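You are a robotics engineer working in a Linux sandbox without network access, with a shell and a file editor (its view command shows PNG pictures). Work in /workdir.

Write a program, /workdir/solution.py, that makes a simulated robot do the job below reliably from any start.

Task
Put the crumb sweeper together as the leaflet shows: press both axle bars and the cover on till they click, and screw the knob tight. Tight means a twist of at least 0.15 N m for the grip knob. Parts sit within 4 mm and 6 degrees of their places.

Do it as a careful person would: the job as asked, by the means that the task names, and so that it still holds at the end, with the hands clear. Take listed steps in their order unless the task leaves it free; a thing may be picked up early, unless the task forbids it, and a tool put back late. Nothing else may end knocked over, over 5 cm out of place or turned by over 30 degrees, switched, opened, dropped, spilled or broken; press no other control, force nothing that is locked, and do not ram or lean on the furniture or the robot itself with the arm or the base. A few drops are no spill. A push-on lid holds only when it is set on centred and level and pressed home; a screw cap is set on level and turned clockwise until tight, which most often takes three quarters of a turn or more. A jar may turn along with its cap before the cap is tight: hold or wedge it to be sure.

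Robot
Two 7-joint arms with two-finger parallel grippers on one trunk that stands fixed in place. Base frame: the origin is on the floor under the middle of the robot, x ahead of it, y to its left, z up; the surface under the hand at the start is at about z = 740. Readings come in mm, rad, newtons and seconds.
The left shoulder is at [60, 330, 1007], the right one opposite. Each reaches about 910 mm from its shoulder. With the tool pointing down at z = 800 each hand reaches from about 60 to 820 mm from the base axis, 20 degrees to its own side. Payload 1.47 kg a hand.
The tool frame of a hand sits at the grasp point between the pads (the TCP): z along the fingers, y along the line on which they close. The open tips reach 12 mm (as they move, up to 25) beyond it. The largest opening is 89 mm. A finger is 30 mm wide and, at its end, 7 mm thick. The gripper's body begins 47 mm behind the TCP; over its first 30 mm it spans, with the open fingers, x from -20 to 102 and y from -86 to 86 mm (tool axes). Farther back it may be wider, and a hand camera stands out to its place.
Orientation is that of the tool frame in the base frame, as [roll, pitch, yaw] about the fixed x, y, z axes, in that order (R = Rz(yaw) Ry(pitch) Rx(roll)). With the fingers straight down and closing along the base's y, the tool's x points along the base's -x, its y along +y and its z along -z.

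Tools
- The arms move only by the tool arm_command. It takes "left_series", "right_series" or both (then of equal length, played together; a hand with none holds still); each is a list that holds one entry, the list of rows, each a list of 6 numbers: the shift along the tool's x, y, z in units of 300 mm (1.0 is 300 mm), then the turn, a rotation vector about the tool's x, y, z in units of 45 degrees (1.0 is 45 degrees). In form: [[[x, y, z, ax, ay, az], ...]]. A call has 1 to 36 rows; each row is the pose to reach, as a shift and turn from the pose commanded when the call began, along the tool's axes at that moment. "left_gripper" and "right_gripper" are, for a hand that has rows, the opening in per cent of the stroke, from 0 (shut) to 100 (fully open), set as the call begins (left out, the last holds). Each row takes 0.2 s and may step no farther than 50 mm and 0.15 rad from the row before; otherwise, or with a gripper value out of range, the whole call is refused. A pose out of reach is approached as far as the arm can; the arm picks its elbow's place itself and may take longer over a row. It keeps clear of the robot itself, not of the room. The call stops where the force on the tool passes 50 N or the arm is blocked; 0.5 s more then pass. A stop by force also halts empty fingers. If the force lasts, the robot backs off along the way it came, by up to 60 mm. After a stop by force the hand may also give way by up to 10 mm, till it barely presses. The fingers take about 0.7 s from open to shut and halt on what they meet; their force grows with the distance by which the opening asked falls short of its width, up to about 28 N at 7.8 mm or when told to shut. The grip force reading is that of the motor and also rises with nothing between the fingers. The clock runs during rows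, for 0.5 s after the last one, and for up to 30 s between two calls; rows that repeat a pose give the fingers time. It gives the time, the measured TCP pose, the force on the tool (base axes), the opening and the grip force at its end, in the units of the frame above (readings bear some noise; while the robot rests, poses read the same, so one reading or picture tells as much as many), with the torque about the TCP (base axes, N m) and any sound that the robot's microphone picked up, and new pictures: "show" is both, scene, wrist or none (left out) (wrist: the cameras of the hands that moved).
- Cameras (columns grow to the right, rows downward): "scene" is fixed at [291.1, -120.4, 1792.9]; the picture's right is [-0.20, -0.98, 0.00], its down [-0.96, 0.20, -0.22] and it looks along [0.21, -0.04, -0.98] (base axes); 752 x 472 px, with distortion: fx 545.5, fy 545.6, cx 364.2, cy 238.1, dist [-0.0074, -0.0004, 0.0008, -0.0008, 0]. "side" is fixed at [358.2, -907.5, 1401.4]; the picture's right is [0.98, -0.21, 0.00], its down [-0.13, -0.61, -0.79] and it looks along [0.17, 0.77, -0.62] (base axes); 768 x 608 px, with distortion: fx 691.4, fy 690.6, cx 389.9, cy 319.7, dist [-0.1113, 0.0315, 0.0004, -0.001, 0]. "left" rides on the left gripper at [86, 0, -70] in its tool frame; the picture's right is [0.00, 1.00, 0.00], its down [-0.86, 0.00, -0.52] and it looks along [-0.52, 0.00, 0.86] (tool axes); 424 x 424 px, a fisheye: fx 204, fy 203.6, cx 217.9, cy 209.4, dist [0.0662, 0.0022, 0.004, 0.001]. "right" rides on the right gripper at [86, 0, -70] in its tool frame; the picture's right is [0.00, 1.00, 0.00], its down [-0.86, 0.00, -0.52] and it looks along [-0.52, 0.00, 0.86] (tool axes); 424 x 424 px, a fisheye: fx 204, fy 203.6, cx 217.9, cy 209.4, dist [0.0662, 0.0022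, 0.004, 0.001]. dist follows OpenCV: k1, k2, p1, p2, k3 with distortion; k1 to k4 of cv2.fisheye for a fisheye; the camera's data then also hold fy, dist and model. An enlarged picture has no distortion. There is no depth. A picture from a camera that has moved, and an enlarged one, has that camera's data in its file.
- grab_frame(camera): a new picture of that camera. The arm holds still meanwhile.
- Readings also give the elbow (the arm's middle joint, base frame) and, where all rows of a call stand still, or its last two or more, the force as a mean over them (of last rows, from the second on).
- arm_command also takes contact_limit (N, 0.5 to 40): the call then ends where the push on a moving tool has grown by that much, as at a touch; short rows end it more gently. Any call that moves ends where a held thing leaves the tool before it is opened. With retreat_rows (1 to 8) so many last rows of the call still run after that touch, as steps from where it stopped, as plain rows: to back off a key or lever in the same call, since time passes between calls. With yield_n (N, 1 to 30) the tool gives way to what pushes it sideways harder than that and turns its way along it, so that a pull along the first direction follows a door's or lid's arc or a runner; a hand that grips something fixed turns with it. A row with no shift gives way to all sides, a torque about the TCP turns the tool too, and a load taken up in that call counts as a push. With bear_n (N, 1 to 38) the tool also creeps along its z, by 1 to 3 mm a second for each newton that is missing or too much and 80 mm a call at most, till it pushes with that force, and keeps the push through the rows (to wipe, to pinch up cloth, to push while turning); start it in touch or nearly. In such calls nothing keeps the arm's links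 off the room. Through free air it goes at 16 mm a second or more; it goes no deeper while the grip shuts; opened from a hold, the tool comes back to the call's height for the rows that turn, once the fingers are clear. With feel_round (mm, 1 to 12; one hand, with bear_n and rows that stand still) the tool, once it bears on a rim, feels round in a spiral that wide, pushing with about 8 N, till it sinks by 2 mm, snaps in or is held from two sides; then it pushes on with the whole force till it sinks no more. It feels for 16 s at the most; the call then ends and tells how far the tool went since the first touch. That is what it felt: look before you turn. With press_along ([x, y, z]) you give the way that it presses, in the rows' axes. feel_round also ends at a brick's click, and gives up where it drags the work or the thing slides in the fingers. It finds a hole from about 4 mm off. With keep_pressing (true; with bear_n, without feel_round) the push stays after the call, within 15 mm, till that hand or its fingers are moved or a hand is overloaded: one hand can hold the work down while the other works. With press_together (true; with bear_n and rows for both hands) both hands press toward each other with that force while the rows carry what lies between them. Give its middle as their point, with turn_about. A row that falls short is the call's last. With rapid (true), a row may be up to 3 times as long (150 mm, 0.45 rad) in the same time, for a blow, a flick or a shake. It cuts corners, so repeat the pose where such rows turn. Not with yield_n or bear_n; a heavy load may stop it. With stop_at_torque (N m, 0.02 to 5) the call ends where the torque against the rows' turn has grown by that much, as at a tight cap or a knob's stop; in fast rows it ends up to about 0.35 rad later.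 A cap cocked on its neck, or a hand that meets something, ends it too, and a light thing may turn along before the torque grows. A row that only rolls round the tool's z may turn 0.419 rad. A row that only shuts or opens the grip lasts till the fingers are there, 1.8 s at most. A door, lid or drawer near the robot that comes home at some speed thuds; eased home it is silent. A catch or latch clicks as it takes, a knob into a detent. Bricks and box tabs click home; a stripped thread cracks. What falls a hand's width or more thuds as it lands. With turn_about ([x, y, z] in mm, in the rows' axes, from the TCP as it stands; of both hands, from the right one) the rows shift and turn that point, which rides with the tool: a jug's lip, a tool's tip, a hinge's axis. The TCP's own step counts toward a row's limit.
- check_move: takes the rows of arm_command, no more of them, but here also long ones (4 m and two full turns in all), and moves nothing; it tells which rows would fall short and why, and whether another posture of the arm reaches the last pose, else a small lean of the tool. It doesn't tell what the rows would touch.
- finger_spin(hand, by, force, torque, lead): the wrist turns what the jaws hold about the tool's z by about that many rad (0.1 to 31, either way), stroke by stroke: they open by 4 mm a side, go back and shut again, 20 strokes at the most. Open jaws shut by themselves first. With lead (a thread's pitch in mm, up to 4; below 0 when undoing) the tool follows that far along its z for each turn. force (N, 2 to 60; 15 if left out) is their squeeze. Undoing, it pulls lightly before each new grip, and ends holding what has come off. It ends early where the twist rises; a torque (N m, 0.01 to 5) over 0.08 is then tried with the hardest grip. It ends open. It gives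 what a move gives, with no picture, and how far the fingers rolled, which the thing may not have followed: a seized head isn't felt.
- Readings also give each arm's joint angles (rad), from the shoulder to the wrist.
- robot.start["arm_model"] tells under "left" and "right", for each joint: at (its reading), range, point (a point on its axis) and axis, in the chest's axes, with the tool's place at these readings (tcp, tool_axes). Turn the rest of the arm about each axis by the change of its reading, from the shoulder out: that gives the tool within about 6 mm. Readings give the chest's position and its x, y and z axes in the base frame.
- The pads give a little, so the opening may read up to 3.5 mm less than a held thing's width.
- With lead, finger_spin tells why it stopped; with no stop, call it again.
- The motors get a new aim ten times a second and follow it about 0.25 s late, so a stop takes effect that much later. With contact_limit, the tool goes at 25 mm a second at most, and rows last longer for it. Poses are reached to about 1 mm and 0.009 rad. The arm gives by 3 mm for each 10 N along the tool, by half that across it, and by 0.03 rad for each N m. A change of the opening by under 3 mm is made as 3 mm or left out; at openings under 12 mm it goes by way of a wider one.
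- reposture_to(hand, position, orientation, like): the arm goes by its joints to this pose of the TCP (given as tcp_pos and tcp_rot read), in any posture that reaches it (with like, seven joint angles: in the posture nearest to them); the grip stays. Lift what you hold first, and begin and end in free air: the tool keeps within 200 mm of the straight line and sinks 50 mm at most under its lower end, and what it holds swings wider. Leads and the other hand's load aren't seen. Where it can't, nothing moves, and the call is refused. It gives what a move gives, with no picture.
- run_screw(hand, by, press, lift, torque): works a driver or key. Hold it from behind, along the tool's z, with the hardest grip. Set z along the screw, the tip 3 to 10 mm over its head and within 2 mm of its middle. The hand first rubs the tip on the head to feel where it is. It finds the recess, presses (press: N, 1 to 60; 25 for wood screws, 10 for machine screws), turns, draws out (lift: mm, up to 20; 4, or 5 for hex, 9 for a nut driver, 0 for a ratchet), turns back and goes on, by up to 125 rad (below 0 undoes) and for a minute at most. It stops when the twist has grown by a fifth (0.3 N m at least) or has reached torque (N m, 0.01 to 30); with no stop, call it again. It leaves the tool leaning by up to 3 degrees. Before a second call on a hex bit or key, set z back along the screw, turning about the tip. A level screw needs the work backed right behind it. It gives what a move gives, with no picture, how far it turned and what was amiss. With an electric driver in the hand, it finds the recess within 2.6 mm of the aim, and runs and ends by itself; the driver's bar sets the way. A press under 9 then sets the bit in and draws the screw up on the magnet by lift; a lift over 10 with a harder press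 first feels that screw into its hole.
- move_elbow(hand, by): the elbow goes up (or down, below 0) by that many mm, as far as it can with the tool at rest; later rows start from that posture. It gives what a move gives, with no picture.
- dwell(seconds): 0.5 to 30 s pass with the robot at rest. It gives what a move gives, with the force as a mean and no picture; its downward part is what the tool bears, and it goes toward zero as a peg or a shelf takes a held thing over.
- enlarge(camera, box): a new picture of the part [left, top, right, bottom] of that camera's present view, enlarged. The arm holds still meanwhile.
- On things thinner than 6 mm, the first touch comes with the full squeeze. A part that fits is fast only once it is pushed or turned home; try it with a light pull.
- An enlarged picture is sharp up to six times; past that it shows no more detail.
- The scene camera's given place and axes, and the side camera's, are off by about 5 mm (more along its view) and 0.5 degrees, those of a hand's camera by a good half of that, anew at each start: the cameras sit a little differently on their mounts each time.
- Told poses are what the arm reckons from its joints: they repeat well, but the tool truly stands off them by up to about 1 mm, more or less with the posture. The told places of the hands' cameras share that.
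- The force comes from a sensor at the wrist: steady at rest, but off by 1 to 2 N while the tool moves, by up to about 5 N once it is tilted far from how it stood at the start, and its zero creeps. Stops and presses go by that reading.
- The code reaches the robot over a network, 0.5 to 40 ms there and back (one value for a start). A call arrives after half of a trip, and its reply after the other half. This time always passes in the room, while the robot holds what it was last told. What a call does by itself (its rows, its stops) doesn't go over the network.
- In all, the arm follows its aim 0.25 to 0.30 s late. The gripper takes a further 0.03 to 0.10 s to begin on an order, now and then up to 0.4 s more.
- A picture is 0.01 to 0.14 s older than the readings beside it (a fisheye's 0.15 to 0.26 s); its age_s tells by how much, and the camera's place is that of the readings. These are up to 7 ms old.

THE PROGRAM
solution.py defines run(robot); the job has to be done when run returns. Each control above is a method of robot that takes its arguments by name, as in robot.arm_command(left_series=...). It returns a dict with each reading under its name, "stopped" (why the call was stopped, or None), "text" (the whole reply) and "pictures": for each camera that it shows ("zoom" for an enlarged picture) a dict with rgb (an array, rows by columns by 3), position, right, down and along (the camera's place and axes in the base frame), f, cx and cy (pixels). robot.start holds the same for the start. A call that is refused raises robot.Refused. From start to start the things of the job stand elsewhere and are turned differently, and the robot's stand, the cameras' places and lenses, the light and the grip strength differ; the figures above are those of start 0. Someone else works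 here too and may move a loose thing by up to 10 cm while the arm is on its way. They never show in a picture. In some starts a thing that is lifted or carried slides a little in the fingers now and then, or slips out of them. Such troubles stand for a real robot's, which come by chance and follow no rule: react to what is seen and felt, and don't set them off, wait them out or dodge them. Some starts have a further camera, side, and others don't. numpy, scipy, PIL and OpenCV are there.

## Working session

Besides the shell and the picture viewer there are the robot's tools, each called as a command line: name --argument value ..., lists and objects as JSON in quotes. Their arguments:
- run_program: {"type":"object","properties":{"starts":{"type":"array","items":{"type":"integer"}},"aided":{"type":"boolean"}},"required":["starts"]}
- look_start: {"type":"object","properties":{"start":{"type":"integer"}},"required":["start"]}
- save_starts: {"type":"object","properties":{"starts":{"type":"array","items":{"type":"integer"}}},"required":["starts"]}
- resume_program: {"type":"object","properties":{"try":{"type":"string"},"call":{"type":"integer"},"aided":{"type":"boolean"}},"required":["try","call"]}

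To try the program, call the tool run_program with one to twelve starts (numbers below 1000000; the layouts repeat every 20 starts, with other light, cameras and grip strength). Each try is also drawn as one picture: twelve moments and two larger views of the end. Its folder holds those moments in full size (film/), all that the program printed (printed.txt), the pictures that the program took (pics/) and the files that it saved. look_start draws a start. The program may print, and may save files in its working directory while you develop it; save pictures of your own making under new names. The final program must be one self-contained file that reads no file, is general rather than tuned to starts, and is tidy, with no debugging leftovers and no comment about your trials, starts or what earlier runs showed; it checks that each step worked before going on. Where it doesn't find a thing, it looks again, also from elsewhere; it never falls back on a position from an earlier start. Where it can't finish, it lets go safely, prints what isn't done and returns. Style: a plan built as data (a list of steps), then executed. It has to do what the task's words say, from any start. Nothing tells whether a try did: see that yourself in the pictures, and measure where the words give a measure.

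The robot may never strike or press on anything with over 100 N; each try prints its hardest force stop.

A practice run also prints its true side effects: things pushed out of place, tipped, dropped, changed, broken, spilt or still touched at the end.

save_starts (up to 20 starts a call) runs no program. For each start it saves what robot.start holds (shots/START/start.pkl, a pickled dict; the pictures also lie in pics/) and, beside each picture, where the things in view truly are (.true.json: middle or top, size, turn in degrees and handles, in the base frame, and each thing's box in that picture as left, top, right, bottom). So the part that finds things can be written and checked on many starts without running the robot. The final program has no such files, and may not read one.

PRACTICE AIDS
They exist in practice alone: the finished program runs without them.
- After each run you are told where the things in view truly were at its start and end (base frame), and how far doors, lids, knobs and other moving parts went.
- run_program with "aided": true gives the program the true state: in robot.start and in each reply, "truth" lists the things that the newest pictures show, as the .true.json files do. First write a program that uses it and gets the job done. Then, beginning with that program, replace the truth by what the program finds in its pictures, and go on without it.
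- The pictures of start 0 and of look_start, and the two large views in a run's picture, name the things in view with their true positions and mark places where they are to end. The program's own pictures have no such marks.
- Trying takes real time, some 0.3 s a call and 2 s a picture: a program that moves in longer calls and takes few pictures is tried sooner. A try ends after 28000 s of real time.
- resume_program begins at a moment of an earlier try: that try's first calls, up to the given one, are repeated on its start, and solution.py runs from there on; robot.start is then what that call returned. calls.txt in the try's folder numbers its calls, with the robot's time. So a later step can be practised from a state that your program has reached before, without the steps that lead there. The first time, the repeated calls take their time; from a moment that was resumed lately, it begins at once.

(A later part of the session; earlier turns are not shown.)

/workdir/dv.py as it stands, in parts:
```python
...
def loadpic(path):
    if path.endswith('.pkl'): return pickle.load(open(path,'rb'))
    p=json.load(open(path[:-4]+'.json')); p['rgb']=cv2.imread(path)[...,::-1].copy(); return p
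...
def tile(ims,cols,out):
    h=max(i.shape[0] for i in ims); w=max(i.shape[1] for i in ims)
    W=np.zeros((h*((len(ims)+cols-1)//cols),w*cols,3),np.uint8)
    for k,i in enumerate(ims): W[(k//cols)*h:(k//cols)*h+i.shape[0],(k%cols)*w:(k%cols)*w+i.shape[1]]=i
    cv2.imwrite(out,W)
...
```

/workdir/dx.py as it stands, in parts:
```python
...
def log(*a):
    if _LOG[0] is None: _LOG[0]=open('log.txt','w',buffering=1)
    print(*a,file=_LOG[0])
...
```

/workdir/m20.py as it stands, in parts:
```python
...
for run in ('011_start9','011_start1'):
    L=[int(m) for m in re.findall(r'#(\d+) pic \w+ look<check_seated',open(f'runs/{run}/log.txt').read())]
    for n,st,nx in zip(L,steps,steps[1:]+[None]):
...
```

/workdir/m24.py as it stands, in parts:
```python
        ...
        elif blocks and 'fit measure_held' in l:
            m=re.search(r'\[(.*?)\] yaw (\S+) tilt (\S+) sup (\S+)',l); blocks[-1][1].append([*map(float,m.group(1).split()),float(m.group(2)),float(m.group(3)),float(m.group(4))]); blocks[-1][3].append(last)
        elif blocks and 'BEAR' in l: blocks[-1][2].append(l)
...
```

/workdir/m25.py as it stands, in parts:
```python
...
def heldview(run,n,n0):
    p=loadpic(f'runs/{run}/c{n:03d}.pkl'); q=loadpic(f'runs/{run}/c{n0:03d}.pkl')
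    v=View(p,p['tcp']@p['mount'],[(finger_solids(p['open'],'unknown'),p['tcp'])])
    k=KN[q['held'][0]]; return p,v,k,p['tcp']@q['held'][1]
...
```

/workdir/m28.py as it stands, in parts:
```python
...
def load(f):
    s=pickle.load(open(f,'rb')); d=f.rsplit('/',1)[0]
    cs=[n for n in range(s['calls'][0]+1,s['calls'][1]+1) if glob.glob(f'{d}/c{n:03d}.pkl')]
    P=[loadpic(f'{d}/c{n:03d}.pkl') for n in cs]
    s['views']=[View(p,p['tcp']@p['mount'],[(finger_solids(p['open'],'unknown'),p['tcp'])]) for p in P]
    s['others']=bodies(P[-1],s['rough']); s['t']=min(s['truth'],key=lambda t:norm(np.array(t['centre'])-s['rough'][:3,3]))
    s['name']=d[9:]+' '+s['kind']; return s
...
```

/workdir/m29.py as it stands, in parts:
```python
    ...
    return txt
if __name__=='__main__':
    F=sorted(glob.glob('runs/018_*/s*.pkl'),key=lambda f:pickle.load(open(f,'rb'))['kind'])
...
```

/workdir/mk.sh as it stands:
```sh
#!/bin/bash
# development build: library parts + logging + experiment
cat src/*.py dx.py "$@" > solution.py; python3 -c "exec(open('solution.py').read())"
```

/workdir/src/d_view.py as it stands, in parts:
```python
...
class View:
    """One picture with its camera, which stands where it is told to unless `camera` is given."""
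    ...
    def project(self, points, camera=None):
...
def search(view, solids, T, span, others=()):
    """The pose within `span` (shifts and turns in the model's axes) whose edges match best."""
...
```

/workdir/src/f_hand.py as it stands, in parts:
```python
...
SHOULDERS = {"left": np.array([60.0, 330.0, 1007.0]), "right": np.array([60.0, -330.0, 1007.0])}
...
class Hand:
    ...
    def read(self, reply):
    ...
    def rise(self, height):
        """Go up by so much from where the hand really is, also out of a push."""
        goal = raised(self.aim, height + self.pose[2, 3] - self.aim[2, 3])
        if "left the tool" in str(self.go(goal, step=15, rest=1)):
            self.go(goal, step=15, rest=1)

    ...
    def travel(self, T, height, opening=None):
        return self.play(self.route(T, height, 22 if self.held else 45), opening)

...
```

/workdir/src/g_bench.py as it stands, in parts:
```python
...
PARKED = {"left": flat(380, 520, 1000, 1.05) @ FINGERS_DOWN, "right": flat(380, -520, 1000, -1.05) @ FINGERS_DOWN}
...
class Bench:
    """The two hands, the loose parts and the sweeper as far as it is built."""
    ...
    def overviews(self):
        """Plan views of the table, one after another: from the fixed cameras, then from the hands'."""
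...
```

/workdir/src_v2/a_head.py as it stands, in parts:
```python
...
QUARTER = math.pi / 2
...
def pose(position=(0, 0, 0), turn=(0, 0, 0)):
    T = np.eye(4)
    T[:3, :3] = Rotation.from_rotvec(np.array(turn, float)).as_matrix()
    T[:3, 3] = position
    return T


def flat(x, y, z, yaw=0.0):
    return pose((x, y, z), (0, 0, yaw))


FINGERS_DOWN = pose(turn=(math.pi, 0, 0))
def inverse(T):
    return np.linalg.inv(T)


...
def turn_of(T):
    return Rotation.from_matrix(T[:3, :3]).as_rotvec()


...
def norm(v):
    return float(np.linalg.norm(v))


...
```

```bash
cd /workdir; for s in 1 3 6 8; do echo == $s; grep -nE "DROPPED|STRAY|SETBACK|REFUSED|thud|passed its|blocked" runs/019_start$s/log.txt | grep -v injected | sed 's/ F \[.*q7//' | cut -c1-170; done
```

```text
== 1
21:DROPPED wheel axle on
33:STRAY wheel axle ('up', '[412.22 23.21 758.84] yaw 172.30 tilt 19.31', 'ON') truth ([413.0, 23.0, 760.0], 130)
50:STRAY wheel axle ('up', '[420.98 119.88 748.92] yaw 179.95 tilt 0.01', 'free') truth ([421.0, 120.0, 749.0], 135)
96:DROPPED wheel axle on
110:STRAY wheel axle ('up', '[363.67 -86.42 756.55] yaw -173.04 tilt 16.48', 'ON') truth ([364.0, -85.0, 758.0], 148)
128:STRAY wheel axle ('up', '[420.47 141.57 748.62] yaw 45.37 tilt 0.01', 'free') truth ([420.0, 142.0, 749.0], 158)
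174:DROPPED brush roller on
186:STRAY brush roller ('up', '[441.74 -55.63 756.24] yaw 109.48 tilt 9.46', 'ON') truth ([442.0, -56.0, 757.0], 90)
203:STRAY brush roller ('up', '[419.72 120.12 751.74] yaw 179.67 tilt 0.01', 'free') truth ([420.0, 120.0, 752.0], 90)
249:DROPPED brush roller on
261:STRAY brush roller ('up', '[445.50 -144.78 761.55] yaw 164.77 tilt 16.12', 'ON') truth ([445.0, -146.0, 761.0], 26)
278:STRAY brush roller ('up', '[419.85 120.97 751.80] yaw 179.83 tilt 0.01', 'free') truth ([420.0, 121.0, 752.0], 22)
325:DROPPED comb tip
335:STRAY comb ('rolled0', '[424.30 115.62 744.41] yaw -33.44 tilt 0.01', 'free') truth ([424.0, 115.0, 744.0], 90)
367:STRAY comb ('up', '[480.64 301.00 751.24] yaw 134.77 tilt 0.01', 'free') truth ([481.0, 301.0, 751.0], 0)
413:DROPPED crumb pan on
425:STRAY crumb pan ('up', '[395.55 -9.33 767.72] yaw -144.60 tilt 26.56', 'ON') truth ([394.0, -9.0, 767.0], 22)
442:STRAY crumb pan ('up', '[518.89 59.52 751.55] yaw -134.27 tilt 0.01', 'free') truth ([519.0, 60.0, 752.0], 0)
489:DROPPED crumb pan on
509:STRAY crumb pan ('rolled0', '[366.00 -15.03 759.57] yaw -19.67 tilt 76.02', 'ON') truth ([372.0, -4.0, 779.0], 0)
515:SETBACK the fingers have missed the crumb pan
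527:STRAY crumb pan ('rolled0', '[373.37 1.85 776.24] yaw -153.85 tilt 13.20', 'ON') truth ([373.0, 2.0, 776.0], 43)
533:SETBACK the fingers have missed the crumb pan
544:STRAY crumb pan ('up', '[374.39 21.73 773.15] yaw -149.25 tilt 26.20', 'ON') truth ([373.0, 21.0, 773.0], 28)
561:STRAY crumb pan ('up', '[538.93 19.50 751.88] yaw 44.21 tilt 0.01', 'free') truth ([539.0, 19.0, 752.0], 0)
608:DROPPED axle bar tip
618:STRAY axle bar ('up', '[568.08 52.01 744.80] yaw -134.24 tilt 0.01', 'free') truth ([568.0, 52.0, 745.0], 180)
659:SETBACK the axle bar does not click
670:STRAY axle bar ('up', '[377.47 -58.31 764.85] yaw 108.44 tilt 0.80', 'ON') truth ([378.0, -59.0, 765.0], 180)
687:STRAY axle bar ('up', '[501.20 79.39 744.75] yaw 134.80 tilt 0.01', 'free') truth None
724:#536 863s bear<_bear<press_home l [379.40 -60.40 794.60] yaw -71.51 tilt 0.12 -0.04 STOP row 3 (the force on the tool passed its limit at 50 N (the readings are from 
728:SETBACK the axle bar does not click
739:STRAY axle bar ('up', '[380.38 -61.42 764.65] yaw 108.74 tilt 0.96', 'ON') truth ([381.0, -62.0, 765.0], 180)
756:STRAY axle bar ('up', '[500.56 79.45 744.48] yaw 134.77 tilt 0.01', 'free') truth ([501.0, 79.0, 745.0], 180)
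797:SETBACK the axle bar does not click
808:STRAY axle bar ('up', '[382.51 -64.16 764.67] yaw 108.97 tilt 1.39', 'ON') truth ([383.0, -65.0, 765.0], 180)
825:STRAY axle bar ('up', '[501.04 79.31 744.48] yaw 134.65 tilt 0.01', 'free') truth None
866:SETBACK the axle bar does not click
877:STRAY axle bar ('up', '[383.91 -66.93 764.74] yaw 108.86 tilt 1.12', 'ON') truth ([384.0, -68.0, 765.0], 180)
894:STRAY axle bar ('up', '[501.14 79.66 744.41] yaw 135.03 tilt 0.01', 'free') truth ([501.0, 79.0, 745.0], 180)
935:SETBACK the axle bar does not click
946:STRAY axle bar ('up', '[385.26 -69.50 764.64] yaw 108.78 tilt 1.25', 'ON') truth ([385.0, -70.0, 765.0], 180)
963:STRAY axle bar ('up', '[500.46 79.30 744.45] yaw 134.68 tilt 0.01', 'free') truth None
1004:SETBACK the axle bar does not click
1015:STRAY axle bar ('up', '[388.52 -71.93 764.99] yaw 108.96 tilt 0.78', 'ON') truth ([388.0, -73.0, 765.0], 180)
1032:STRAY axle bar ('up', '[500.82 80.03 744.57] yaw 134.79 tilt 0.01', 'free') truth ([501.0, 79.0, 745.0], 180)
== 3
14:SETBACK the wheel axle is not where it was
31:STRAY wheel axle ('up', '[494.27 48.63 749.53] yaw 156.63 tilt 0.95', 'ON') truth ([494.0, 49.0, 749.0], 49)
37:SETBACK the fingers have missed the wheel axle
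54:STRAY wheel axle ('up', '[494.27 48.47 749.50] yaw 156.62 tilt 1.66', 'ON') truth ([494.0, 49.0, 749.0], 49)
60:SETBACK the fingers have missed the wheel axle
73:STRAY wheel axle ('up', '[494.14 48.60 749.48] yaw 156.62 tilt 1.31', 'ON') truth ([494.0, 49.0, 749.0], 49)
79:SETBACK the fingers have missed the wheel axle
93:STRAY wheel axle ('up', '[494.35 48.63 749.54] yaw 156.61 tilt 4.73', 'ON') truth ([494.0, 49.0, 749.0], 49)
99:SETBACK the fingers have missed the wheel axle
113:STRAY wheel axle ('up', '[495.09 48.74 750.02] yaw 156.83 tilt 4.83', 'ON') truth ([494.0, 49.0, 749.0], 49)
119:SETBACK the fingers have missed the wheel axle
== 6
22:DROPPED wheel axle on
36:STRAY wheel axle ('up', '[427.20 -147.17 759.60] yaw -171.32 tilt 19.08', 'ON') truth ([428.0, -147.0, 759.0], 97)
54:STRAY wheel axle ('up', '[560.05 -140.68 748.71] yaw 179.61 tilt 0.00', 'free') truth ([561.0, -141.0, 749.0], 90)
100:DROPPED wheel axle on
113:STRAY wheel axle ('up', '[412.60 -177.42 753.04] yaw 105.79 tilt 6.19', 'ON') truth ([412.0, -177.0, 753.0], 173)
130:STRAY wheel axle ('up', '[541.25 -99.44 748.88] yaw 134.75 tilt 0.00', 'free') truth ([541.0, -100.0, 749.0], 180)
176:DROPPED brush roller on
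188:STRAY brush roller ('up', '[363.26 -31.19 762.93] yaw -130.21 tilt 1.14', 'ON') truth ([363.0, -31.0, 762.0], 34)
205:STRAY brush roller ('up', '[560.00 -141.05 751.89] yaw 179.90 tilt 0.00', 'free') truth ([560.0, -141.0, 752.0], 22)
251:DROPPED brush roller on
263:STRAY brush roller ('up', '[398.47 -111.16 760.56] yaw 161.90 tilt 3.67', 'ON') truth ([398.0, -111.0, 761.0], 40)
280:STRAY brush roller ('up', '[501.16 -19.31 752.07] yaw 134.48 tilt 0.01', 'free') truth ([501.0, -19.0, 752.0], 45)
327:DROPPED comb tip
337:STRAY comb ('rolled0', '[529.62 34.02 744.86] yaw -49.86 tilt 0.01', 'free') truth ([529.0, 34.0, 744.0], 90)
369:STRAY comb ('up', '[521.40 301.33 751.71] yaw 89.72 tilt 0.02', 'free') truth ([521.0, 302.0, 751.0], 0)
415:DROPPED crumb pan on
427:STRAY crumb pan ('up', '[320.32 -27.11 771.03] yaw -157.63 tilt 3.17', 'ON') truth ([320.0, -27.0, 772.0], 0)
444:STRAY crumb pan ('up', '[501.43 0.29 751.86] yaw 44.47 tilt 0.03', 'free') truth ([501.0, 0.0, 752.0], 0)
490:DROPPED crumb pan on
502:STRAY crumb pan ('up', '[374.04 -77.24 781.10] yaw 52.54 tilt 2.14', 'ON') truth ([374.0, -77.0, 781.0], 0)
519:STRAY crumb pan ('up', '[500.22 0.59 751.87] yaw 44.06 tilt 0.02', 'free') truth ([500.0, 0.0, 752.0], 0)
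565:DROPPED axle bar on
577:STRAY axle bar ('up', '[310.05 -14.56 766.23] yaw 113.53 tilt 9.90', 'ON') truth ([310.0, -15.0, 767.0], 9)
594:STRAY axle bar ('up', '[481.12 20.20 745.13] yaw 134.71 tilt 0.01', 'free') truth ([481.0, 20.0, 745.0], 0)
649:DROPPED axle bar tip
661:STRAY axle bar ('up', '[467.76 7.84 744.84] yaw 133.19 tilt 0.01', 'free') truth ([467.0, 7.0, 745.0], 180)
702:SETBACK the axle bar does not click
713:STRAY axle bar ('up', '[421.08 -62.50 764.34] yaw 112.25 tilt 0.65', 'ON') truth ([421.0, -62.0, 765.0], 180)
730:STRAY axle bar ('up', '[479.82 19.40 744.87] yaw 134.43 tilt 0.01', 'free') truth None
801:SETBACK the axle bar does not click
812:STRAY axle bar ('up', '[424.29 -64.97 764.55] yaw 111.65 tilt 0.65', 'ON') truth ([424.0, -65.0, 765.0], 180)
829:STRAY axle bar ('up', '[481.22 19.58 744.80] yaw 134.57 tilt 0.01', 'free') truth ([481.0, 19.0, 745.0], 180)
870:SETBACK the axle bar does not click
881:STRAY axle bar ('up', '[427.03 -66.47 764.21] yaw 111.18 tilt 0.66', 'ON') truth ([427.0, -67.0, 765.0], 180)
898:STRAY axle bar ('up', '[481.37 18.46 744.65] yaw 134.63 tilt 0.02', 'free') truth None
939:SETBACK the axle bar does not click
950:STRAY axle bar ('up', '[430.14 -68.90 764.40] yaw 111.02 tilt 0.65', 'ON') truth None
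967:STRAY axle bar ('up', '[480.96 39.10 744.76] yaw 134.44 tilt 0.01', 'free') truth ([481.0, 39.0, 745.0], 180)
1008:SETBACK the axle bar does not click
1019:STRAY axle bar ('up', '[432.72 -71.82 764.24] yaw 110.73 tilt 1.00', 'ON') truth ([433.0, -72.0, 765.0], 180)
1036:STRAY axle bar ('up', '[480.61 20.67 744.75] yaw 134.83 tilt 0.01', 'free') truth ([480.0, 20.0, 745.0], 180)
1077:SETBACK the axle bar does not click
1088:STRAY axle bar ('up', '[435.48 -73.31 764.64] yaw 110.38 tilt 0.55', 'ON') truth ([435.0, -73.0, 765.0], 180)
1105:STRAY axle bar ('up', '[501.73 0.11 744.98] yaw 134.70 tilt 0.01', 'free') truth None
== 8
21:DROPPED wheel axle on
33:STRAY wheel axle ('up', '[524.51 -122.04 757.28] yaw 173.94 tilt 17.35', 'ON') truth ([525.0, -122.0, 758.0], 31)
50:STRAY wheel axle ('up', '[500.86 62.00 748.98] yaw -134.70 tilt 0.00', 'free') truth ([501.0, 63.0, 749.0], 23)
97:DROPPED wheel axle on
109:STRAY wheel axle ('up', '[536.30 -97.40 759.42] yaw 174.98 tilt 20.73', 'ON') truth ([537.0, -98.0, 759.0], 42)
126:STRAY wheel axle ('up', '[459.70 59.38 749.07] yaw 45.19 tilt 0.01', 'free') truth ([460.0, 60.0, 749.0], 45)
172:DROPPED brush roller on
184:STRAY brush roller ('up', '[550.51 -183.63 760.81] yaw 135.65 tilt 11.43', 'ON') truth ([550.0, -184.0, 762.0], 33)
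201:STRAY brush roller ('up', '[458.05 61.56 752.22] yaw 44.87 tilt 0.01', 'free') truth ([458.0, 62.0, 752.0], 22)
249:DROPPED brush roller on
261:STRAY brush roller ('up', '[569.18 -125.96 762.35] yaw -168.08 tilt 19.86', 'ON') truth ([570.0, -126.0, 763.0], 28)
278:STRAY brush roller ('up', '[460.01 61.53 752.50] yaw 45.05 tilt 0.00', 'free') truth ([460.0, 62.0, 752.0], 22)
325:DROPPED comb tip
335:STRAY comb ('up', '[398.56 62.99 751.79] yaw -136.73 tilt 0.01', 'free') truth ([399.0, 63.0, 751.0], 0)
381:DROPPED crumb pan on
393:STRAY crumb pan ('up', '[545.81 -178.40 764.39] yaw -156.91 tilt 13.36', 'ON') truth ([545.0, -178.0, 766.0], 17)
410:STRAY crumb pan ('up', '[479.13 40.55 751.90] yaw 45.29 tilt 0.01', 'free') truth ([479.0, 41.0, 752.0], 0)
473:DROPPED crumb pan on
485:STRAY crumb pan ('rolled0', '[485.49 -178.25 752.54] yaw 90.96 tilt 2.38', 'ON') truth ([485.0, -177.0, 753.0], 90)
502:STRAY crumb pan ('rolled0', '[480.30 40.59 753.58] yaw 44.99 tilt 0.02', 'free') truth ([481.0, 41.0, 753.0], 90)
530:#395 640s travel<approach<look_round l [320.10 125.30 896.00] yaw -23.09 tilt 8.31 0.07 STOP row 15 the force on the tool passed its limit at 76 N (the readings are f
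531:SETBACK the arm was stopped on its way
541:STRAY crumb pan ('rolled1', '[361.34 20.03 752.06] yaw -45.06 tilt 0.01', 'free') truth ([362.0, 20.0, 752.0], 180)
574:STRAY crumb pan ('rolled0', '[520.58 280.68 753.40] yaw 90.23 tilt 0.01', 'free') truth ([521.0, 280.0, 753.0], 90)
606:STRAY crumb pan ('rolled0', '[520.76 116.65 753.59] yaw 44.17 tilt 0.01', 'free') truth ([521.0, 118.0, 752.0], 180)
610:SETBACK the fingers met something at the crumb pan
619:STRAY crumb pan ('rolled0', '[520.77 117.51 753.62] yaw 44.36 tilt 0.01', 'free') truth ([521.0, 118.0, 752.0], 180)
625:SETBACK the fingers have missed the crumb pan
634:STRAY crumb pan ('rolled1', '[520.13 118.03 752.19] yaw 44.42 tilt 0.01', 'free') truth ([521.0, 118.0, 752.0], 180)
640:SETBACK the fingers have missed the crumb pan
649:STRAY crumb pan ('rolled1', '[520.39 117.70 752.19] yaw 44.31 tilt 0.01', 'free') truth ([521.0, 118.0, 752.0], 180)
655:SETBACK the fingers have missed the crumb pan
```

```bash
cd /workdir; sed -n 1,50p runs/019_start3/log.txt | cut -c1-200
```

```text
#1 7s travel<overviews<survey l [380.60 519.90 1000.10] yaw 60.22 tilt 0.03 F [-0.1 -0.3 -0.1] T [ 0.05 -0.01 -0.01] o 89.0 q7 0.71
#2 15s travel<overviews<survey r [380.30 -520.10 999.70] yaw -60.22 tilt 0.15 F [-0.1 -0.4  0.4] T [ 0.07 -0.01  0.  ] o 89.0 q7 0.73
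#3 pic scene overviews<survey<_survey
#4 pic side overviews<survey<_survey
SURVEY [541.50 -34.79 740.00] yaw 156.48 tilt 0.00 [('cover', 564, -377), ('bar', 386, -218), ('bar', 348, 80), ('pan', 718, -70), ('pan', 713, 224), ('roller', 419, 207), ('roller', 745, 58), ('axle'
== PICK wheel axle right lean 0
#5 27s travel<approach<pick r [457.20 110.50 819.70] yaw -21.49 tilt 0.15 F [ 0.1 -0.3  0.2] T [0.05 0.02 0.01] o 27.5 q7 1.24
#6 pic right look<sight<pick
      fit look [458.21 108.23 822.30] yaw -21.52 tilt 0.12 sup 1.00 n 157
      fit sight [476.10 77.93 748.96] yaw -21.45 tilt 0.01 sup 0.89 n 140
#7 28s pick<pick<fetch r [475.70 77.90 791.00] yaw -21.37 tilt 0.12 F [-0.4 -0.1  0.2] T [ 0.03 -0.05  0.01] o 27.5 q7 1.18
#8 pic right look<sight<pick
      fit sight [477.65 70.55 749.00] yaw -23.04 tilt 0.00 sup 0.15 n 163
SETBACK the wheel axle is not where it was
#9 30s rise<free_hand<run r [476.20 78.10 821.20] yaw -21.37 tilt 0.12 F [ 0.  -0.3  0.2] T [0.06 0.   0.01] o 27.5 q7 1.18
#10 35s travel<overviews<find_stray r [379.90 -519.90 1000.20] yaw -59.87 tilt 0.15 F [ 0.1 -0.5  0.2] T [0.1  0.01 0.01] o 27.5 q7 0.73
#11 pic scene overviews<find_stray<recover
#12 pic side overviews<find_stray<recover
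#13 40s travel<approach<look_round l [445.30 6.70 869.70] yaw -23.38 tilt 0.15 F [ 0.1  0.2 -0.1] T [-0.02  0.01  0.  ] o 39.7 q7 0.29
#14 pic left look<look_round<find_stray
      fit look [444.89 4.71 873.16] yaw -23.40 tilt 0.20 sup 0.72 n 155
      fit measure_sweeper [529.62 -30.86 740.47] yaw 156.73 tilt 0.03 sup 0.79 n 731
#15 42s travel<approach<look_round l [434.80 17.80 869.80] yaw -23.38 tilt 0.15 F [ 0.   0.1 -0.1] T [-0.01  0.    0.  ] o 39.7 q7 0.29
#16 pic left look<look_round<find_stray
      fit look [434.43 15.81 873.21] yaw -23.38 tilt 0.20 sup 0.76 n 157
      fit measure_sweeper [529.55 -31.04 740.81] yaw 156.64 tilt 0.05 sup 0.77 n 832
#17 44s travel<approach<look_round l [482.70 128.10 869.90] yaw -23.78 tilt 0.12 F [ 0.   0.  -0.1] T [ 0.    0.01 -0.01] o 39.7 q7 0.02
#18 pic left look<look_round<find_stray
      fit look [482.28 126.13 873.29] yaw -23.77 tilt 0.13 sup 0.89 n 157
      fit measure_sweeper [529.96 -31.22 740.53] yaw 156.66 tilt 0.04 sup 0.92 n 544
STRAY wheel axle ('up', '[494.27 48.63 749.53] yaw 156.63 tilt 0.95', 'ON') truth ([494.0, 49.0, 749.0], 49)
#19 47s travel<approach<lift_off l [493.60 48.00 837.20] yaw -23.43 tilt 0.78 F [0.  0.2 0.2] T [-0.03  0.01  0.  ] o 19.5 q7 0.15
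#20 48s lift_off<recover<fetch l [494.50 48.50 813.60] yaw -23.32 tilt 0.79 F [0.1 0.  0.1] T [-0.01  0.01  0.  ] o 19.5 q7 0.15
#21 50s lower<grasp<lift_off l [494.50 48.40 787.20] yaw -23.32 tilt 0.78 F [0.  0.1 0. ] T [-0.01 -0.01  0.  ] o 19.5 q7 0.15
#22 51s grip<grasp<lift_off l [494.40 48.40 787.20] yaw -23.32 tilt 0.78 F [0.  0.  0.1] T [0.   0.   0.01] o 0.0 q7 0.15
#23 52s grip<grasp<lift_off l [494.40 48.40 787.20] yaw -23.32 tilt 0.78 F [ 0.1  0.1 -0.1] T [-0.02  0.01  0.  ] o 18.9 q7 0.15
SETBACK the fingers have missed the wheel axle
#24 53s rise<free_hand<run l [494.20 48.30 817.00] yaw -23.32 tilt 0.79 F [0.2 0.1 0.2] T [-0.01  0.03  0.  ] o 18.9 q7 0.15
#25 57s travel<overviews<find_stray l [379.70 520.20 1000.30] yaw 59.99 tilt 0.12 F [0.3 0.1 0. ] T [-0.03  0.04  0.  ] o 18.9 q7 0.72
#26 pic scene overviews<find_stray<recover
#27 pic side overviews<find_stray<recover
#28 61s travel<approach<look_round l [445.40 6.80 869.50] yaw -23.78 tilt 0.25 F [-0.2  0.2  0. ] T [-0.04 -0.03  0.  ] o 40.0 q7 0.28
#29 pic left look<look_round<find_stray
      fit look [444.78 4.90 872.73] yaw -23.82 tilt 0.28 sup 0.72 n 155
      fit measure_sweeper [529.77 -31.48 740.68] yaw 156.92 tilt 0.03 sup 0.77 n 733
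#30 64s travel<approach<look_round l [436.90 17.10 869.70] yaw -23.72 tilt 0.25 F [0.2 0.3 0.1] T [-0.04  0.02  0.  ] o 40.0 q7 0.28
#31 pic left look<look_round<find_stray
      fit look [436.33 15.21 872.84] yaw -23.74 tilt 0.29 sup 0.77 n 155
      fit measure_sweeper [529.79 -31.80 741.09] yaw 156.83 tilt 0.05 sup 0.76 n 843
#32 66s travel<approach<look_round l [484.30 127.50 869.90] yaw -23.49 tilt 0.25 F [0.  0.2 0.1] T [-0.03 -0.01  0.  ] o 40.0 q7 0.02
```

```bash
cd /workdir; sed -n '502,533p;541,562p;574,578p;606,626p' runs/019_start8/log.txt | grep -v "fit look" | sed 's/ T \[[^]]*\]//' | cut -c1-165
```

```text
STRAY crumb pan ('rolled0', '[480.30 40.59 753.58] yaw 44.99 tilt 0.02', 'free') truth ([481.0, 41.0, 753.0], 90)
#371 595s travel<approach<lift_off r [480.60 40.00 826.00] yaw 44.69 tilt 0.09 F [0.6 0.5 0.3] o 34.0 q7 -0.02
#372 596s lift_off<recover<fetch r [480.80 40.90 804.40] yaw 44.69 tilt 0.09 F [0.7 0.5 0.2] o 34.0 q7 -0.02
#373 598s lower<grasp<lift_off r [480.80 40.20 776.40] yaw 44.69 tilt 0.09 F [0.7 0.5 0.4] o 34.0 q7 -0.01
#374 600s grip<grasp<lift_off r [480.90 40.30 776.60] yaw 44.92 tilt 0.09 F [0.7 0.1 0.4] o 23.5 q7 -0.01
#375 601s grasp<lift_off<recover r [480.60 40.40 796.90] yaw 44.92 tilt 0.09 F [ 0.8  0.1 -0.1] o 23.5 q7 -0.02
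#376 607s travel<convey<set_down r [360.10 19.90 801.30] yaw -44.92 tilt 0.03 F [ 0.5  0.5 -0.1] o 23.5 q7 1.63
#377 610s lower<set_down<set_aside r [360.50 19.90 776.40] yaw -44.92 tilt 0.03 F [0.6 0.5 0.8] o 23.5 q7 1.62 STOP row 12 
#378 611s grip<release<set_down r [360.40 19.90 776.30] yaw -44.92 tilt 0.03 F [0.6 0.4 0.3] o 29.5 q7 1.62
#379 612s rise<release<set_down r [359.90 19.50 811.50] yaw -44.92 tilt 0.09 F [ 0.9  0.3 -0.1] o 29.5 q7 1.63
== PICK crumb pan right lean 0
#380 618s travel<approach<pick r [352.00 12.70 812.50] yaw 45.03 tilt 61.82 F [ 1.  -0.4 -1.2] o 80.0 q7 3.06
#381 pic right look<sight<pick
      fit sight [361.77 19.45 753.65] yaw -45.47 tilt 0.01 sup 0.70 n 192
#382 620s pick<pick<stand_up r [354.20 12.20 783.70] yaw 44.46 tilt 61.76 F [ 1.  -0.5 -0.9] o 77.2 q7 3.05
#383 pic right look<sight<pick
      fit sight [361.83 19.71 753.63] yaw -45.16 tilt 0.00 sup 0.66 n 250
#384 620s pick<pick<stand_up r [354.30 12.30 780.00] yaw 44.52 tilt 61.94 F [ 1.3 -0.5 -1.1] o 77.2 q7 3.05
#385 622s lower<grasp<pick r [354.30 12.20 762.50] yaw 44.46 tilt 61.76 F [ 1.1 -0.3 -0.7] o 77.2 q7 3.05
#386 624s grip<grasp<pick r [354.30 12.40 762.90] yaw 45.03 tilt 61.94 F [ 1.3 -0.5 -1.2] o 70.0 q7 3.05
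#387 625s grasp<pick<pick r [354.10 12.10 782.60] yaw 45.03 tilt 61.94 F [ 1.   0.  -1.3] o 70.0 q7 3.06
#388 629s travel<convey<set_down r [367.10 25.10 789.90] yaw 44.69 tilt 22.29 F [0.5 0.3 0.7] o 70.0 q7 2.83
#389 632s lower<set_down<stand_up r [367.70 25.00 764.50] yaw 44.58 tilt 22.29 F [-0.4  0.2  1.4] o 70.0 q7 2.83 STOP row 13 
#390 634s grip<release<set_down r [367.70 25.00 764.50] yaw 44.58 tilt 22.29 F [-0.3  0.5  0.7] o 76.0 q7 2.83
#391 635s rise<release<set_down r [367.80 24.90 799.60] yaw 44.58 tilt 22.29 F [0.3 0.5 0.6] o 76.0 q7 2.82
#392 636s travel<overviews<find_stray r [366.70 23.10 874.20] yaw 44.69 tilt 21.77 F [0.5 0.5 0.6] o 76.0 q7 3.05
#393 pic scene overviews<find_stray<recover
#394 pic side overviews<find_stray<recover
#395 640s travel<approach<look_round l [320.10 125.30 896.00] yaw -23.09 tilt 8.31 F [ 2.1  0.2 -1.3] o 39.2 q7 0.07 STOP row 15 the force on the tool passed its lim
SETBACK the arm was stopped on its way
#396 642s rise<free_hand<run l [317.40 127.70 924.10] yaw -25.61 tilt 5.16 F [ 0.   2.9 -2.2] o 39.2 q7 0.08
#397 642s travel<overviews<find_stray l [317.40 127.50 928.60] yaw -25.50 tilt 5.16 F [ 0.   3.3 -3.1] o 39.2 q7 0.08
STRAY crumb pan ('rolled1', '[361.34 20.03 752.06] yaw -45.06 tilt 0.01', 'free') truth ([362.0, 20.0, 752.0], 180)
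#405 656s travel<approach<lift_off l [361.30 19.70 824.90] yaw -44.98 tilt 0.15 F [ 0.2  0.1 -0.2] o 36.5 q7 0.05
#406 657s lift_off<recover<fetch l [361.30 20.60 800.70] yaw -44.98 tilt 0.25 F [0.  0.1 0.3] o 36.5 q7 0.07
#407 659s lower<grasp<lift_off l [361.70 20.00 774.90] yaw -44.98 tilt 0.15 F [ 0.2 -0.1  0.4] o 36.5 q7 0.09
#408 661s grip<grasp<lift_off l [361.70 20.00 774.90] yaw -44.98 tilt 0.15 F [0.3 0.  0.2] o 26.8 q7 0.09
#409 662s grasp<lift_off<recover l [361.40 20.00 794.80] yaw -44.98 tilt 0.15 F [0.  0.1 0.2] o 26.8 q7 0.07
#410 669s travel<convey<set_down l [519.90 279.90 798.90] yaw -89.73 tilt 0.21 F [-0.1 -0.2  0. ] o 26.8 q7 -1.46
#411 672s lower<set_down<set_aside l [520.10 280.50 775.00] yaw -89.73 tilt 0.21 F [-0.4 -0.2  0.8] o 26.8 q7 -1.48 STOP row 12 
#412 673s grip<release<set_down l [520.10 280.50 775.00] yaw -89.73 tilt 0.21 F [-0.2 -0.1  0. ] o 33.2 q7 -1.48
#413 674s rise<release<set_down l [520.10 280.10 810.00] yaw -89.73 tilt 0.21 F [-0.1  0.   0.1] o 33.2 q7 -1.47
== PICK crumb pan left lean 0
#414 681s travel<approach<pick l [509.00 280.80 812.00] yaw -0.06 tilt 61.94 F [-2.4  0.9  1.3] o 80.0 q7 -0.51
#415 pic left look<sight<pick
      fit sight [520.32 280.11 752.02] yaw -90.12 tilt 0.00 sup 0.92 n 121
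#416 682s pick<pick<stand_up l [509.10 280.00 781.90] yaw -0.06 tilt 61.94 F [-2.2  1.   1.2] o 77.2 q7 -0.51
#417 pic left look<sight<pick
      fit sight [520.06 280.15 752.05] yaw -89.88 tilt 0.00 sup 0.89 n 155
#418 683s pick<pick<stand_up l [509.30 279.60 777.60] yaw -0.06 tilt 61.94 F [-2.4  0.7  1.2] o 77.2 q7 -0.52
#419 685s lower<grasp<pick l [509.30 280.40 762.20] yaw -0.11 tilt 61.82 F [-2.3  0.5  1.1] o 77.2 q7 -0.52
#420 686s grip<grasp<pick l [509.30 280.50 762.30] yaw -0.11 tilt 61.88 F [-2.1  0.4  1.3] o 70.0 q7 -0.52
#421 688s grasp<pick<pick l [509.20 280.30 781.70] yaw -0.11 tilt 61.88 F [-2.4  1.   0.6] o 70.0 q7 -0.52
#422 693s travel<convey<set_down l [529.10 280.20 791.10] yaw 0.23 tilt 22.29 F [ 0.4 -0.6  0.2] o 70.0 q7 -0.20
STRAY crumb pan ('rolled0', '[520.58 280.68 753.40] yaw 90.23 tilt 0.01', 'free') truth ([521.0, 280.0, 753.0], 90)
#434 717s travel<approach<lift_off l [520.30 280.90 826.40] yaw -90.01 tilt 0.09 F [ 0.  -0.6  0. ] o 34.5 q7 -1.00
#435 718s lift_off<recover<fetch l [520.80 280.10 803.30] yaw -90.01 tilt 0.21 F [-0.5 -0.2 -0.2] o 34.5 q7 -0.96
#436 720s lower<grasp<lift_off l [520.70 280.80 776.90] yaw -90.01 tilt 0.09 F [ 0.2 -0.2 -0.1] o 34.5 q7 -0.91
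#437 721s grip<grasp<lift_off l [520.70 280.80 776.80] yaw -90.01 tilt 0.09 F [ 0.1 -0.2 -0.1] o 24.0 q7 -0.91
STRAY crumb pan ('rolled0', '[520.76 116.65 753.59] yaw 44.17 tilt 0.01', 'free') truth ([521.0, 118.0, 752.0], 180)
#462 772s travel<approach<lift_off r [521.60 -3.30 885.50] yaw 33.17 tilt 0.83 F [ 0.8  0.5 -0.1] o 34.0 q7 2.95
#463 772s lift_off<recover<fetch r [521.00 -1.30 884.20] yaw 33.17 tilt 0.94 F [0.5 0.6 0.2] o 34.0 q7 2.95
#464 778s lower<grasp<lift_off r [520.50 -1.10 785.10] yaw 33.63 tilt 0.72 F [0.  0.1 1. ] o 34.0 q7 2.76 STOP row 27 
SETBACK the fingers met something at the crumb pan
#465 780s rise<free_hand<run r [521.20 -1.90 815.00] yaw 33.58 tilt 0.83 F [ 0.4  0.5 -0.3] o 34.0 q7 2.77
#466 781s travel<overviews<find_stray r [520.80 -2.10 894.60] yaw 33.52 tilt 1.32 F [ 0.7  0.5 -0.4] o 34.0 q7 2.90
#467 pic scene overviews<find_stray<recover
#468 pic side overviews<find_stray<recover
#469 782s travel<approach<look_round r [520.50 -1.90 894.30] yaw 33.52 tilt 1.22 F [ 0.6  0.4 -0.4] o 40.0 q7 2.91
#470 pic right look<look_round<find_stray
#471 783s travel<approach<look_round r [516.30 7.30 893.30] yaw 34.21 tilt 1.62 F [0.8 0.4 0. ] o 40.0 q7 2.91
#472 pic right look<look_round<find_stray
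STRAY crumb pan ('rolled0', '[520.77 117.51 753.62] yaw 44.36 tilt 0.01', 'free') truth ([521.0, 118.0, 752.0], 180)
#473 789s travel<approach<lift_off r [516.40 8.40 893.90] yaw 34.21 tilt 1.91 F [ 0.8  0.  -0.4] o 34.0 q7 2.88
#474 790s lift_off<recover<fetch r [516.10 11.20 893.10] yaw 34.78 tilt 2.14 F [ 0.3  1.  -0.4] o 34.0 q7 2.88
#475 796s lower<grasp<lift_off r [516.60 10.50 776.20] yaw 34.78 tilt 2.13 F [ 0.5  0.3 -0.2] o 34.0 q7 2.75
#476 798s grip<grasp<lift_off r [516.60 10.50 776.10] yaw 34.78 tilt 2.13 F [ 0.5  0.3 -0.2] o 0.0 q7 2.75
#477 799s grip<grasp<lift_off r [516.60 10.50 776.20] yaw 34.72 tilt 2.13 F [ 0.6  0.3 -0.2] o 34.0 q7 2.75
SETBACK the fingers have missed the crumb pan
#478 801s rise<free_hand<run r [516.60 10.70 805.30] yaw 34.78 tilt 2.02 F [ 0.8  0.4 -0.2] o 34.0 q7 2.76
```

```bash
cd /workdir; cat > m31.py <<'EOF'
exec(open('dv.py').read())
def crop(run,n,xyz,half=60,s=4):
    p=loadpic(f'runs/{run}/c{n:03d}.pkl'); v=View(p,p['tcp']@p['mount']); c=v.project(np.array(xyz,float)).astype(int)
    im=cv2.getRectSubPix(v.rgb[...,::-1].copy(),(2*half,2*half),tuple(map(float,c)))
    im=cv2.resize(np.clip(im*1.3,0,255).astype(np.uint8),None,fx=s,fy=s,interpolation=cv2.INTER_CUBIC); cv2.putText(im,f'{run} {n}',(4,14),0,0.5,(0,255,255)); return im
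import re
def around(run,line,half=60,s=3):
    L=open(f'runs/{run}/log.txt').read().split('\n'); xyz=[float(v) for v in re.search(r"'\[(.*?)\]",L[line-1]).group(1).split()]
    ns=[int(l.split()[0][1:]) for l in L[:line] if ' pic ' in l][-2:]
    return [crop(run,n,xyz,half,s) for n in ns]
if __name__=='__main__':
    ims=[]
    for a in sys.argv[1:]:
        r,l=a.split(':'); ims+=around(r,int(l))
    tile(ims,4,'v/a.png')
EOF
python3 m31.py 019_start8:502 019_start8:574 019_start8:606 019_start6:594 019_start6:661 019_start1:618
```

```text
(no output)
```

View /workdir/v/a.png

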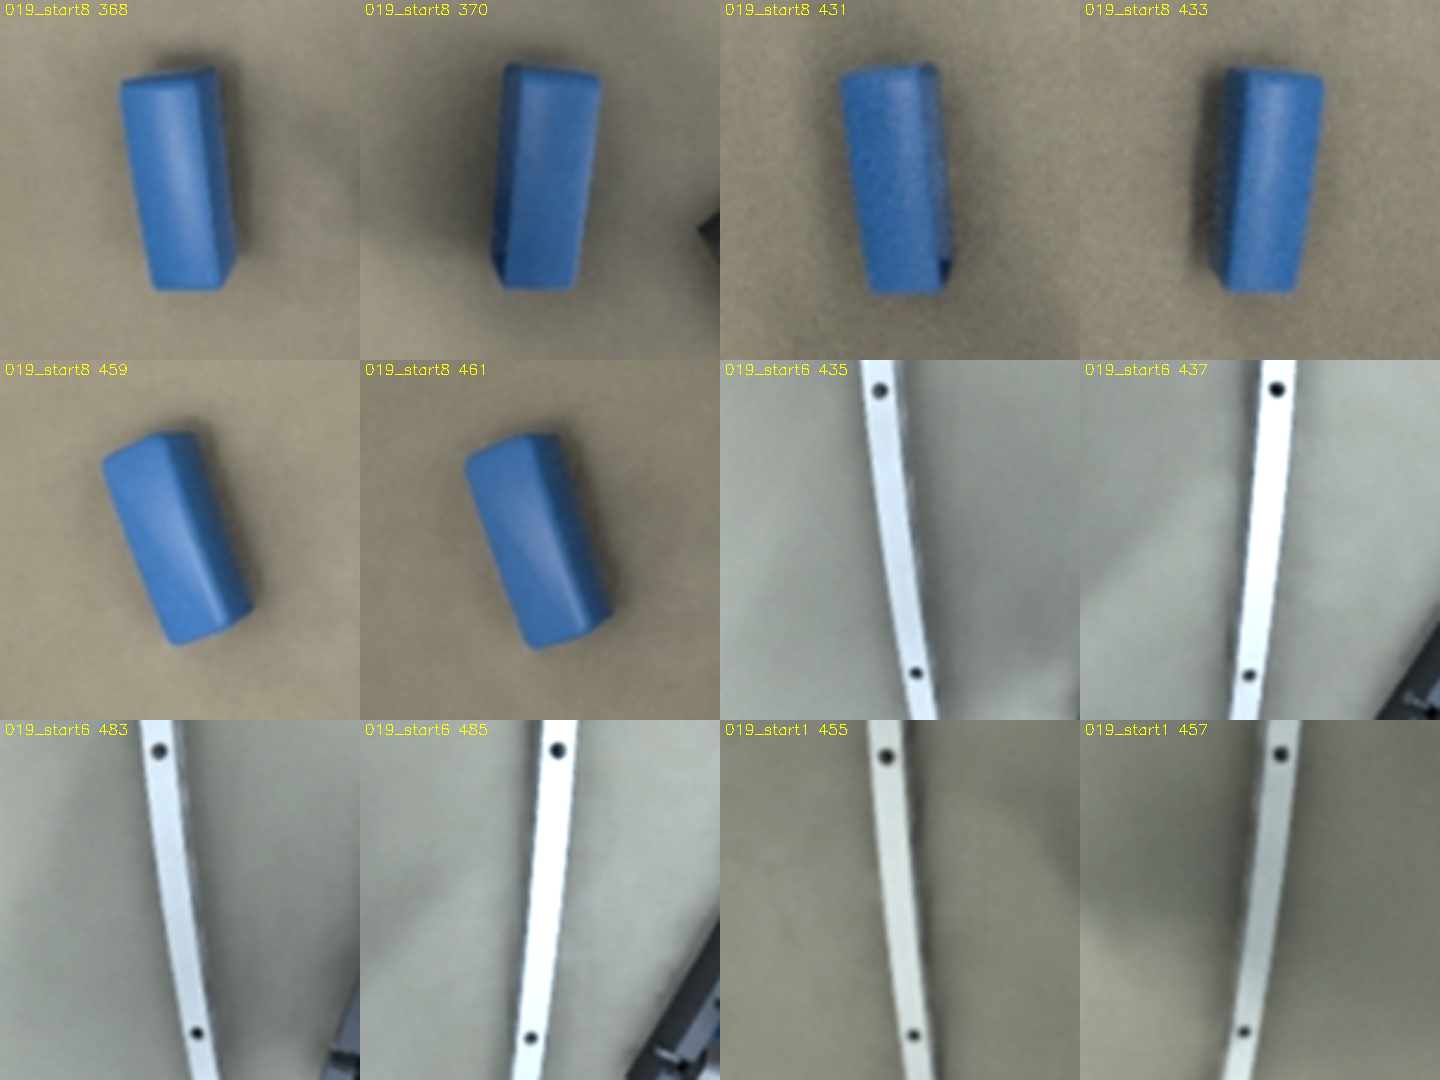

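```bash
cd /workdir; python3 - <<'EOF'
import pickle,numpy as np
s=pickle.load(open('shots/0/start.pkl','rb'))
m=s['arm_model']['right']
print(type(m), m.keys() if hasattr(m,'keys') else '')
for j in (m['joints'] if 'joints' in m else m): print(j)
EOF
cat > e7.py <<'EOF'

def run(robot):
    bench=Bench(robot,[])
    next(bench.overviews())
    for hand in bench.hands:
        easy=hand.joints.copy(); log(hand.side,'parked',easy)
        sg=1 if hand.side=='left' else -1
        for (x,y) in [(400,0),(480,140),(480,-60),(580,260)]:
            y*=sg
            for d in (-90,-45,0,45,90):
                b=math.atan2(y-SHOULDERS[hand.side][1],x-60)+math.radians(d)*sg
                T0=flat(x,y,850,b-math.copysign(QUARTER,d*sg or sg))@FINGERS_DOWN
                T=flat(x,y,830,b)@pose(turn=(0,-1.08,0))@FINGERS_DOWN
                U=flat(x,y,830,b)@pose(turn=(0,0.39,0))@FINGERS_DOWN
                out=[]
                for V in (T0,T,U,PARKED[hand.side]):
                    st=hand.travel(V,865); off=inverse(V)@hand.pose
                    out.append('%s%s'%(np.round(hand.joints[4:],1),'' if norm(off[:3,3])<3 and norm(turn_of(off))<0.05 and not st else ' SHORT %.0f %s'%(norm(off[:3,3]),str(st)[:20])))
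                log(hand.side[0],(x,y),d,*out)
                if np.abs(hand.joints-easy).max()>0.8 or 'SHORT' in out[-1]:
                    hand.rise(80)
                    try:
                        hand.read(robot.reposture_to(hand=hand.side,position=list(map(float,PARKED[hand.side][:3,3])),orientation=list(map(float,Rotation.from_matrix(PARKED[hand.side][:3,:3]).as_euler('xyz'))),like=list(map(float,easy)))); hand.aim=hand.pose
                        log('   repostured',hand.joints)
                    except robot.Refused as e: log('   refused',e); return
EOF
./mk.sh e7.py
```

```text
<class 'dict'> dict_keys(['at', 'range', 'point', 'axis', 'slides', 'tcp', 'tool_axes'])
at
range
point
axis
slides
tcp
tool_axes
```

run_program --starts '[0]'

```text
start 0: the program ran to its end; ended at 827 s after 196 calls; force stops 0; side effects: none; picture: runs/020_start0/film.png
truly, at the start (base frame, mm): sweeper chassis middle [493.0, -165.0, 754.0], turned -91.0 degrees; wheel axle middle [690.0, 103.0, 749.0], turned -71.0 degrees; brush roller middle [585.0, -147.0, 752.0], turned 24.0 degrees; crumb pan middle [665.0, -32.0, 752.0], turned 97.0 degrees; wheel axle middle [425.0, 76.0, 749.0], turned 136.0 degrees; brush roller middle [350.0, -64.0, 752.0], turned 148.0 degrees; crumb pan middle [471.0, -18.0, 752.0], turned 61.0 degrees; brush comb middle [436.0, 179.0, 751.0], turned 179.0 degrees; axle bar middle [397.0, -250.0, 745.0], turned -95.0 degrees; axle bar middle [673.0, -215.0, 745.0], turned -84.0 degrees; sweeper cover middle [571.0, -444.0, 762.0], turned 131.0 degrees; grip knob middle [332.0, -155.0, 757.0], turned 62.0 degrees; leaflet middle [862.0, -192.0, 873.0], turned -89.0 degrees
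truly, at the end (base frame, mm): sweeper chassis middle [493.0, -165.0, 754.0], turned -91.0 degrees; wheel axle middle [690.0, 103.0, 749.0], turned -71.0 degrees; brush roller middle [585.0, -147.0, 752.0], turned 24.0 degrees; crumb pan middle [665.0, -32.0, 752.0], turned 97.0 degrees; wheel axle middle [425.0, 76.0, 749.0], turned 136.0 degrees; brush roller middle [350.0, -64.0, 752.0], turned 148.0 degrees; crumb pan middle [471.0, -18.0, 752.0], turned 61.0 degrees; brush comb middle [436.0, 179.0, 751.0], turned 179.0 degrees; axle bar middle [397.0, -250.0, 745.0], turned -95.0 degrees; axle bar middle [673.0, -215.0, 745.0], turned -84.0 degrees; sweeper cover middle [571.0, -444.0, 762.0], turned 131.0 degrees; grip knob middle [332.0, -155.0, 757.0], turned 62.0 degrees; toothpick pot middle [380.0, 665.0, 770.0], turned -90.0 degrees; soy sauce cruet middle [420.0, 750.0, 783.0], turned -90.0 degrees; white dish middle [585.0, 595.0, 748.0], turned -90.0 degrees; vinegar cruet middle [510.0, 745.0, 783.0], turned -90.0 degrees
```

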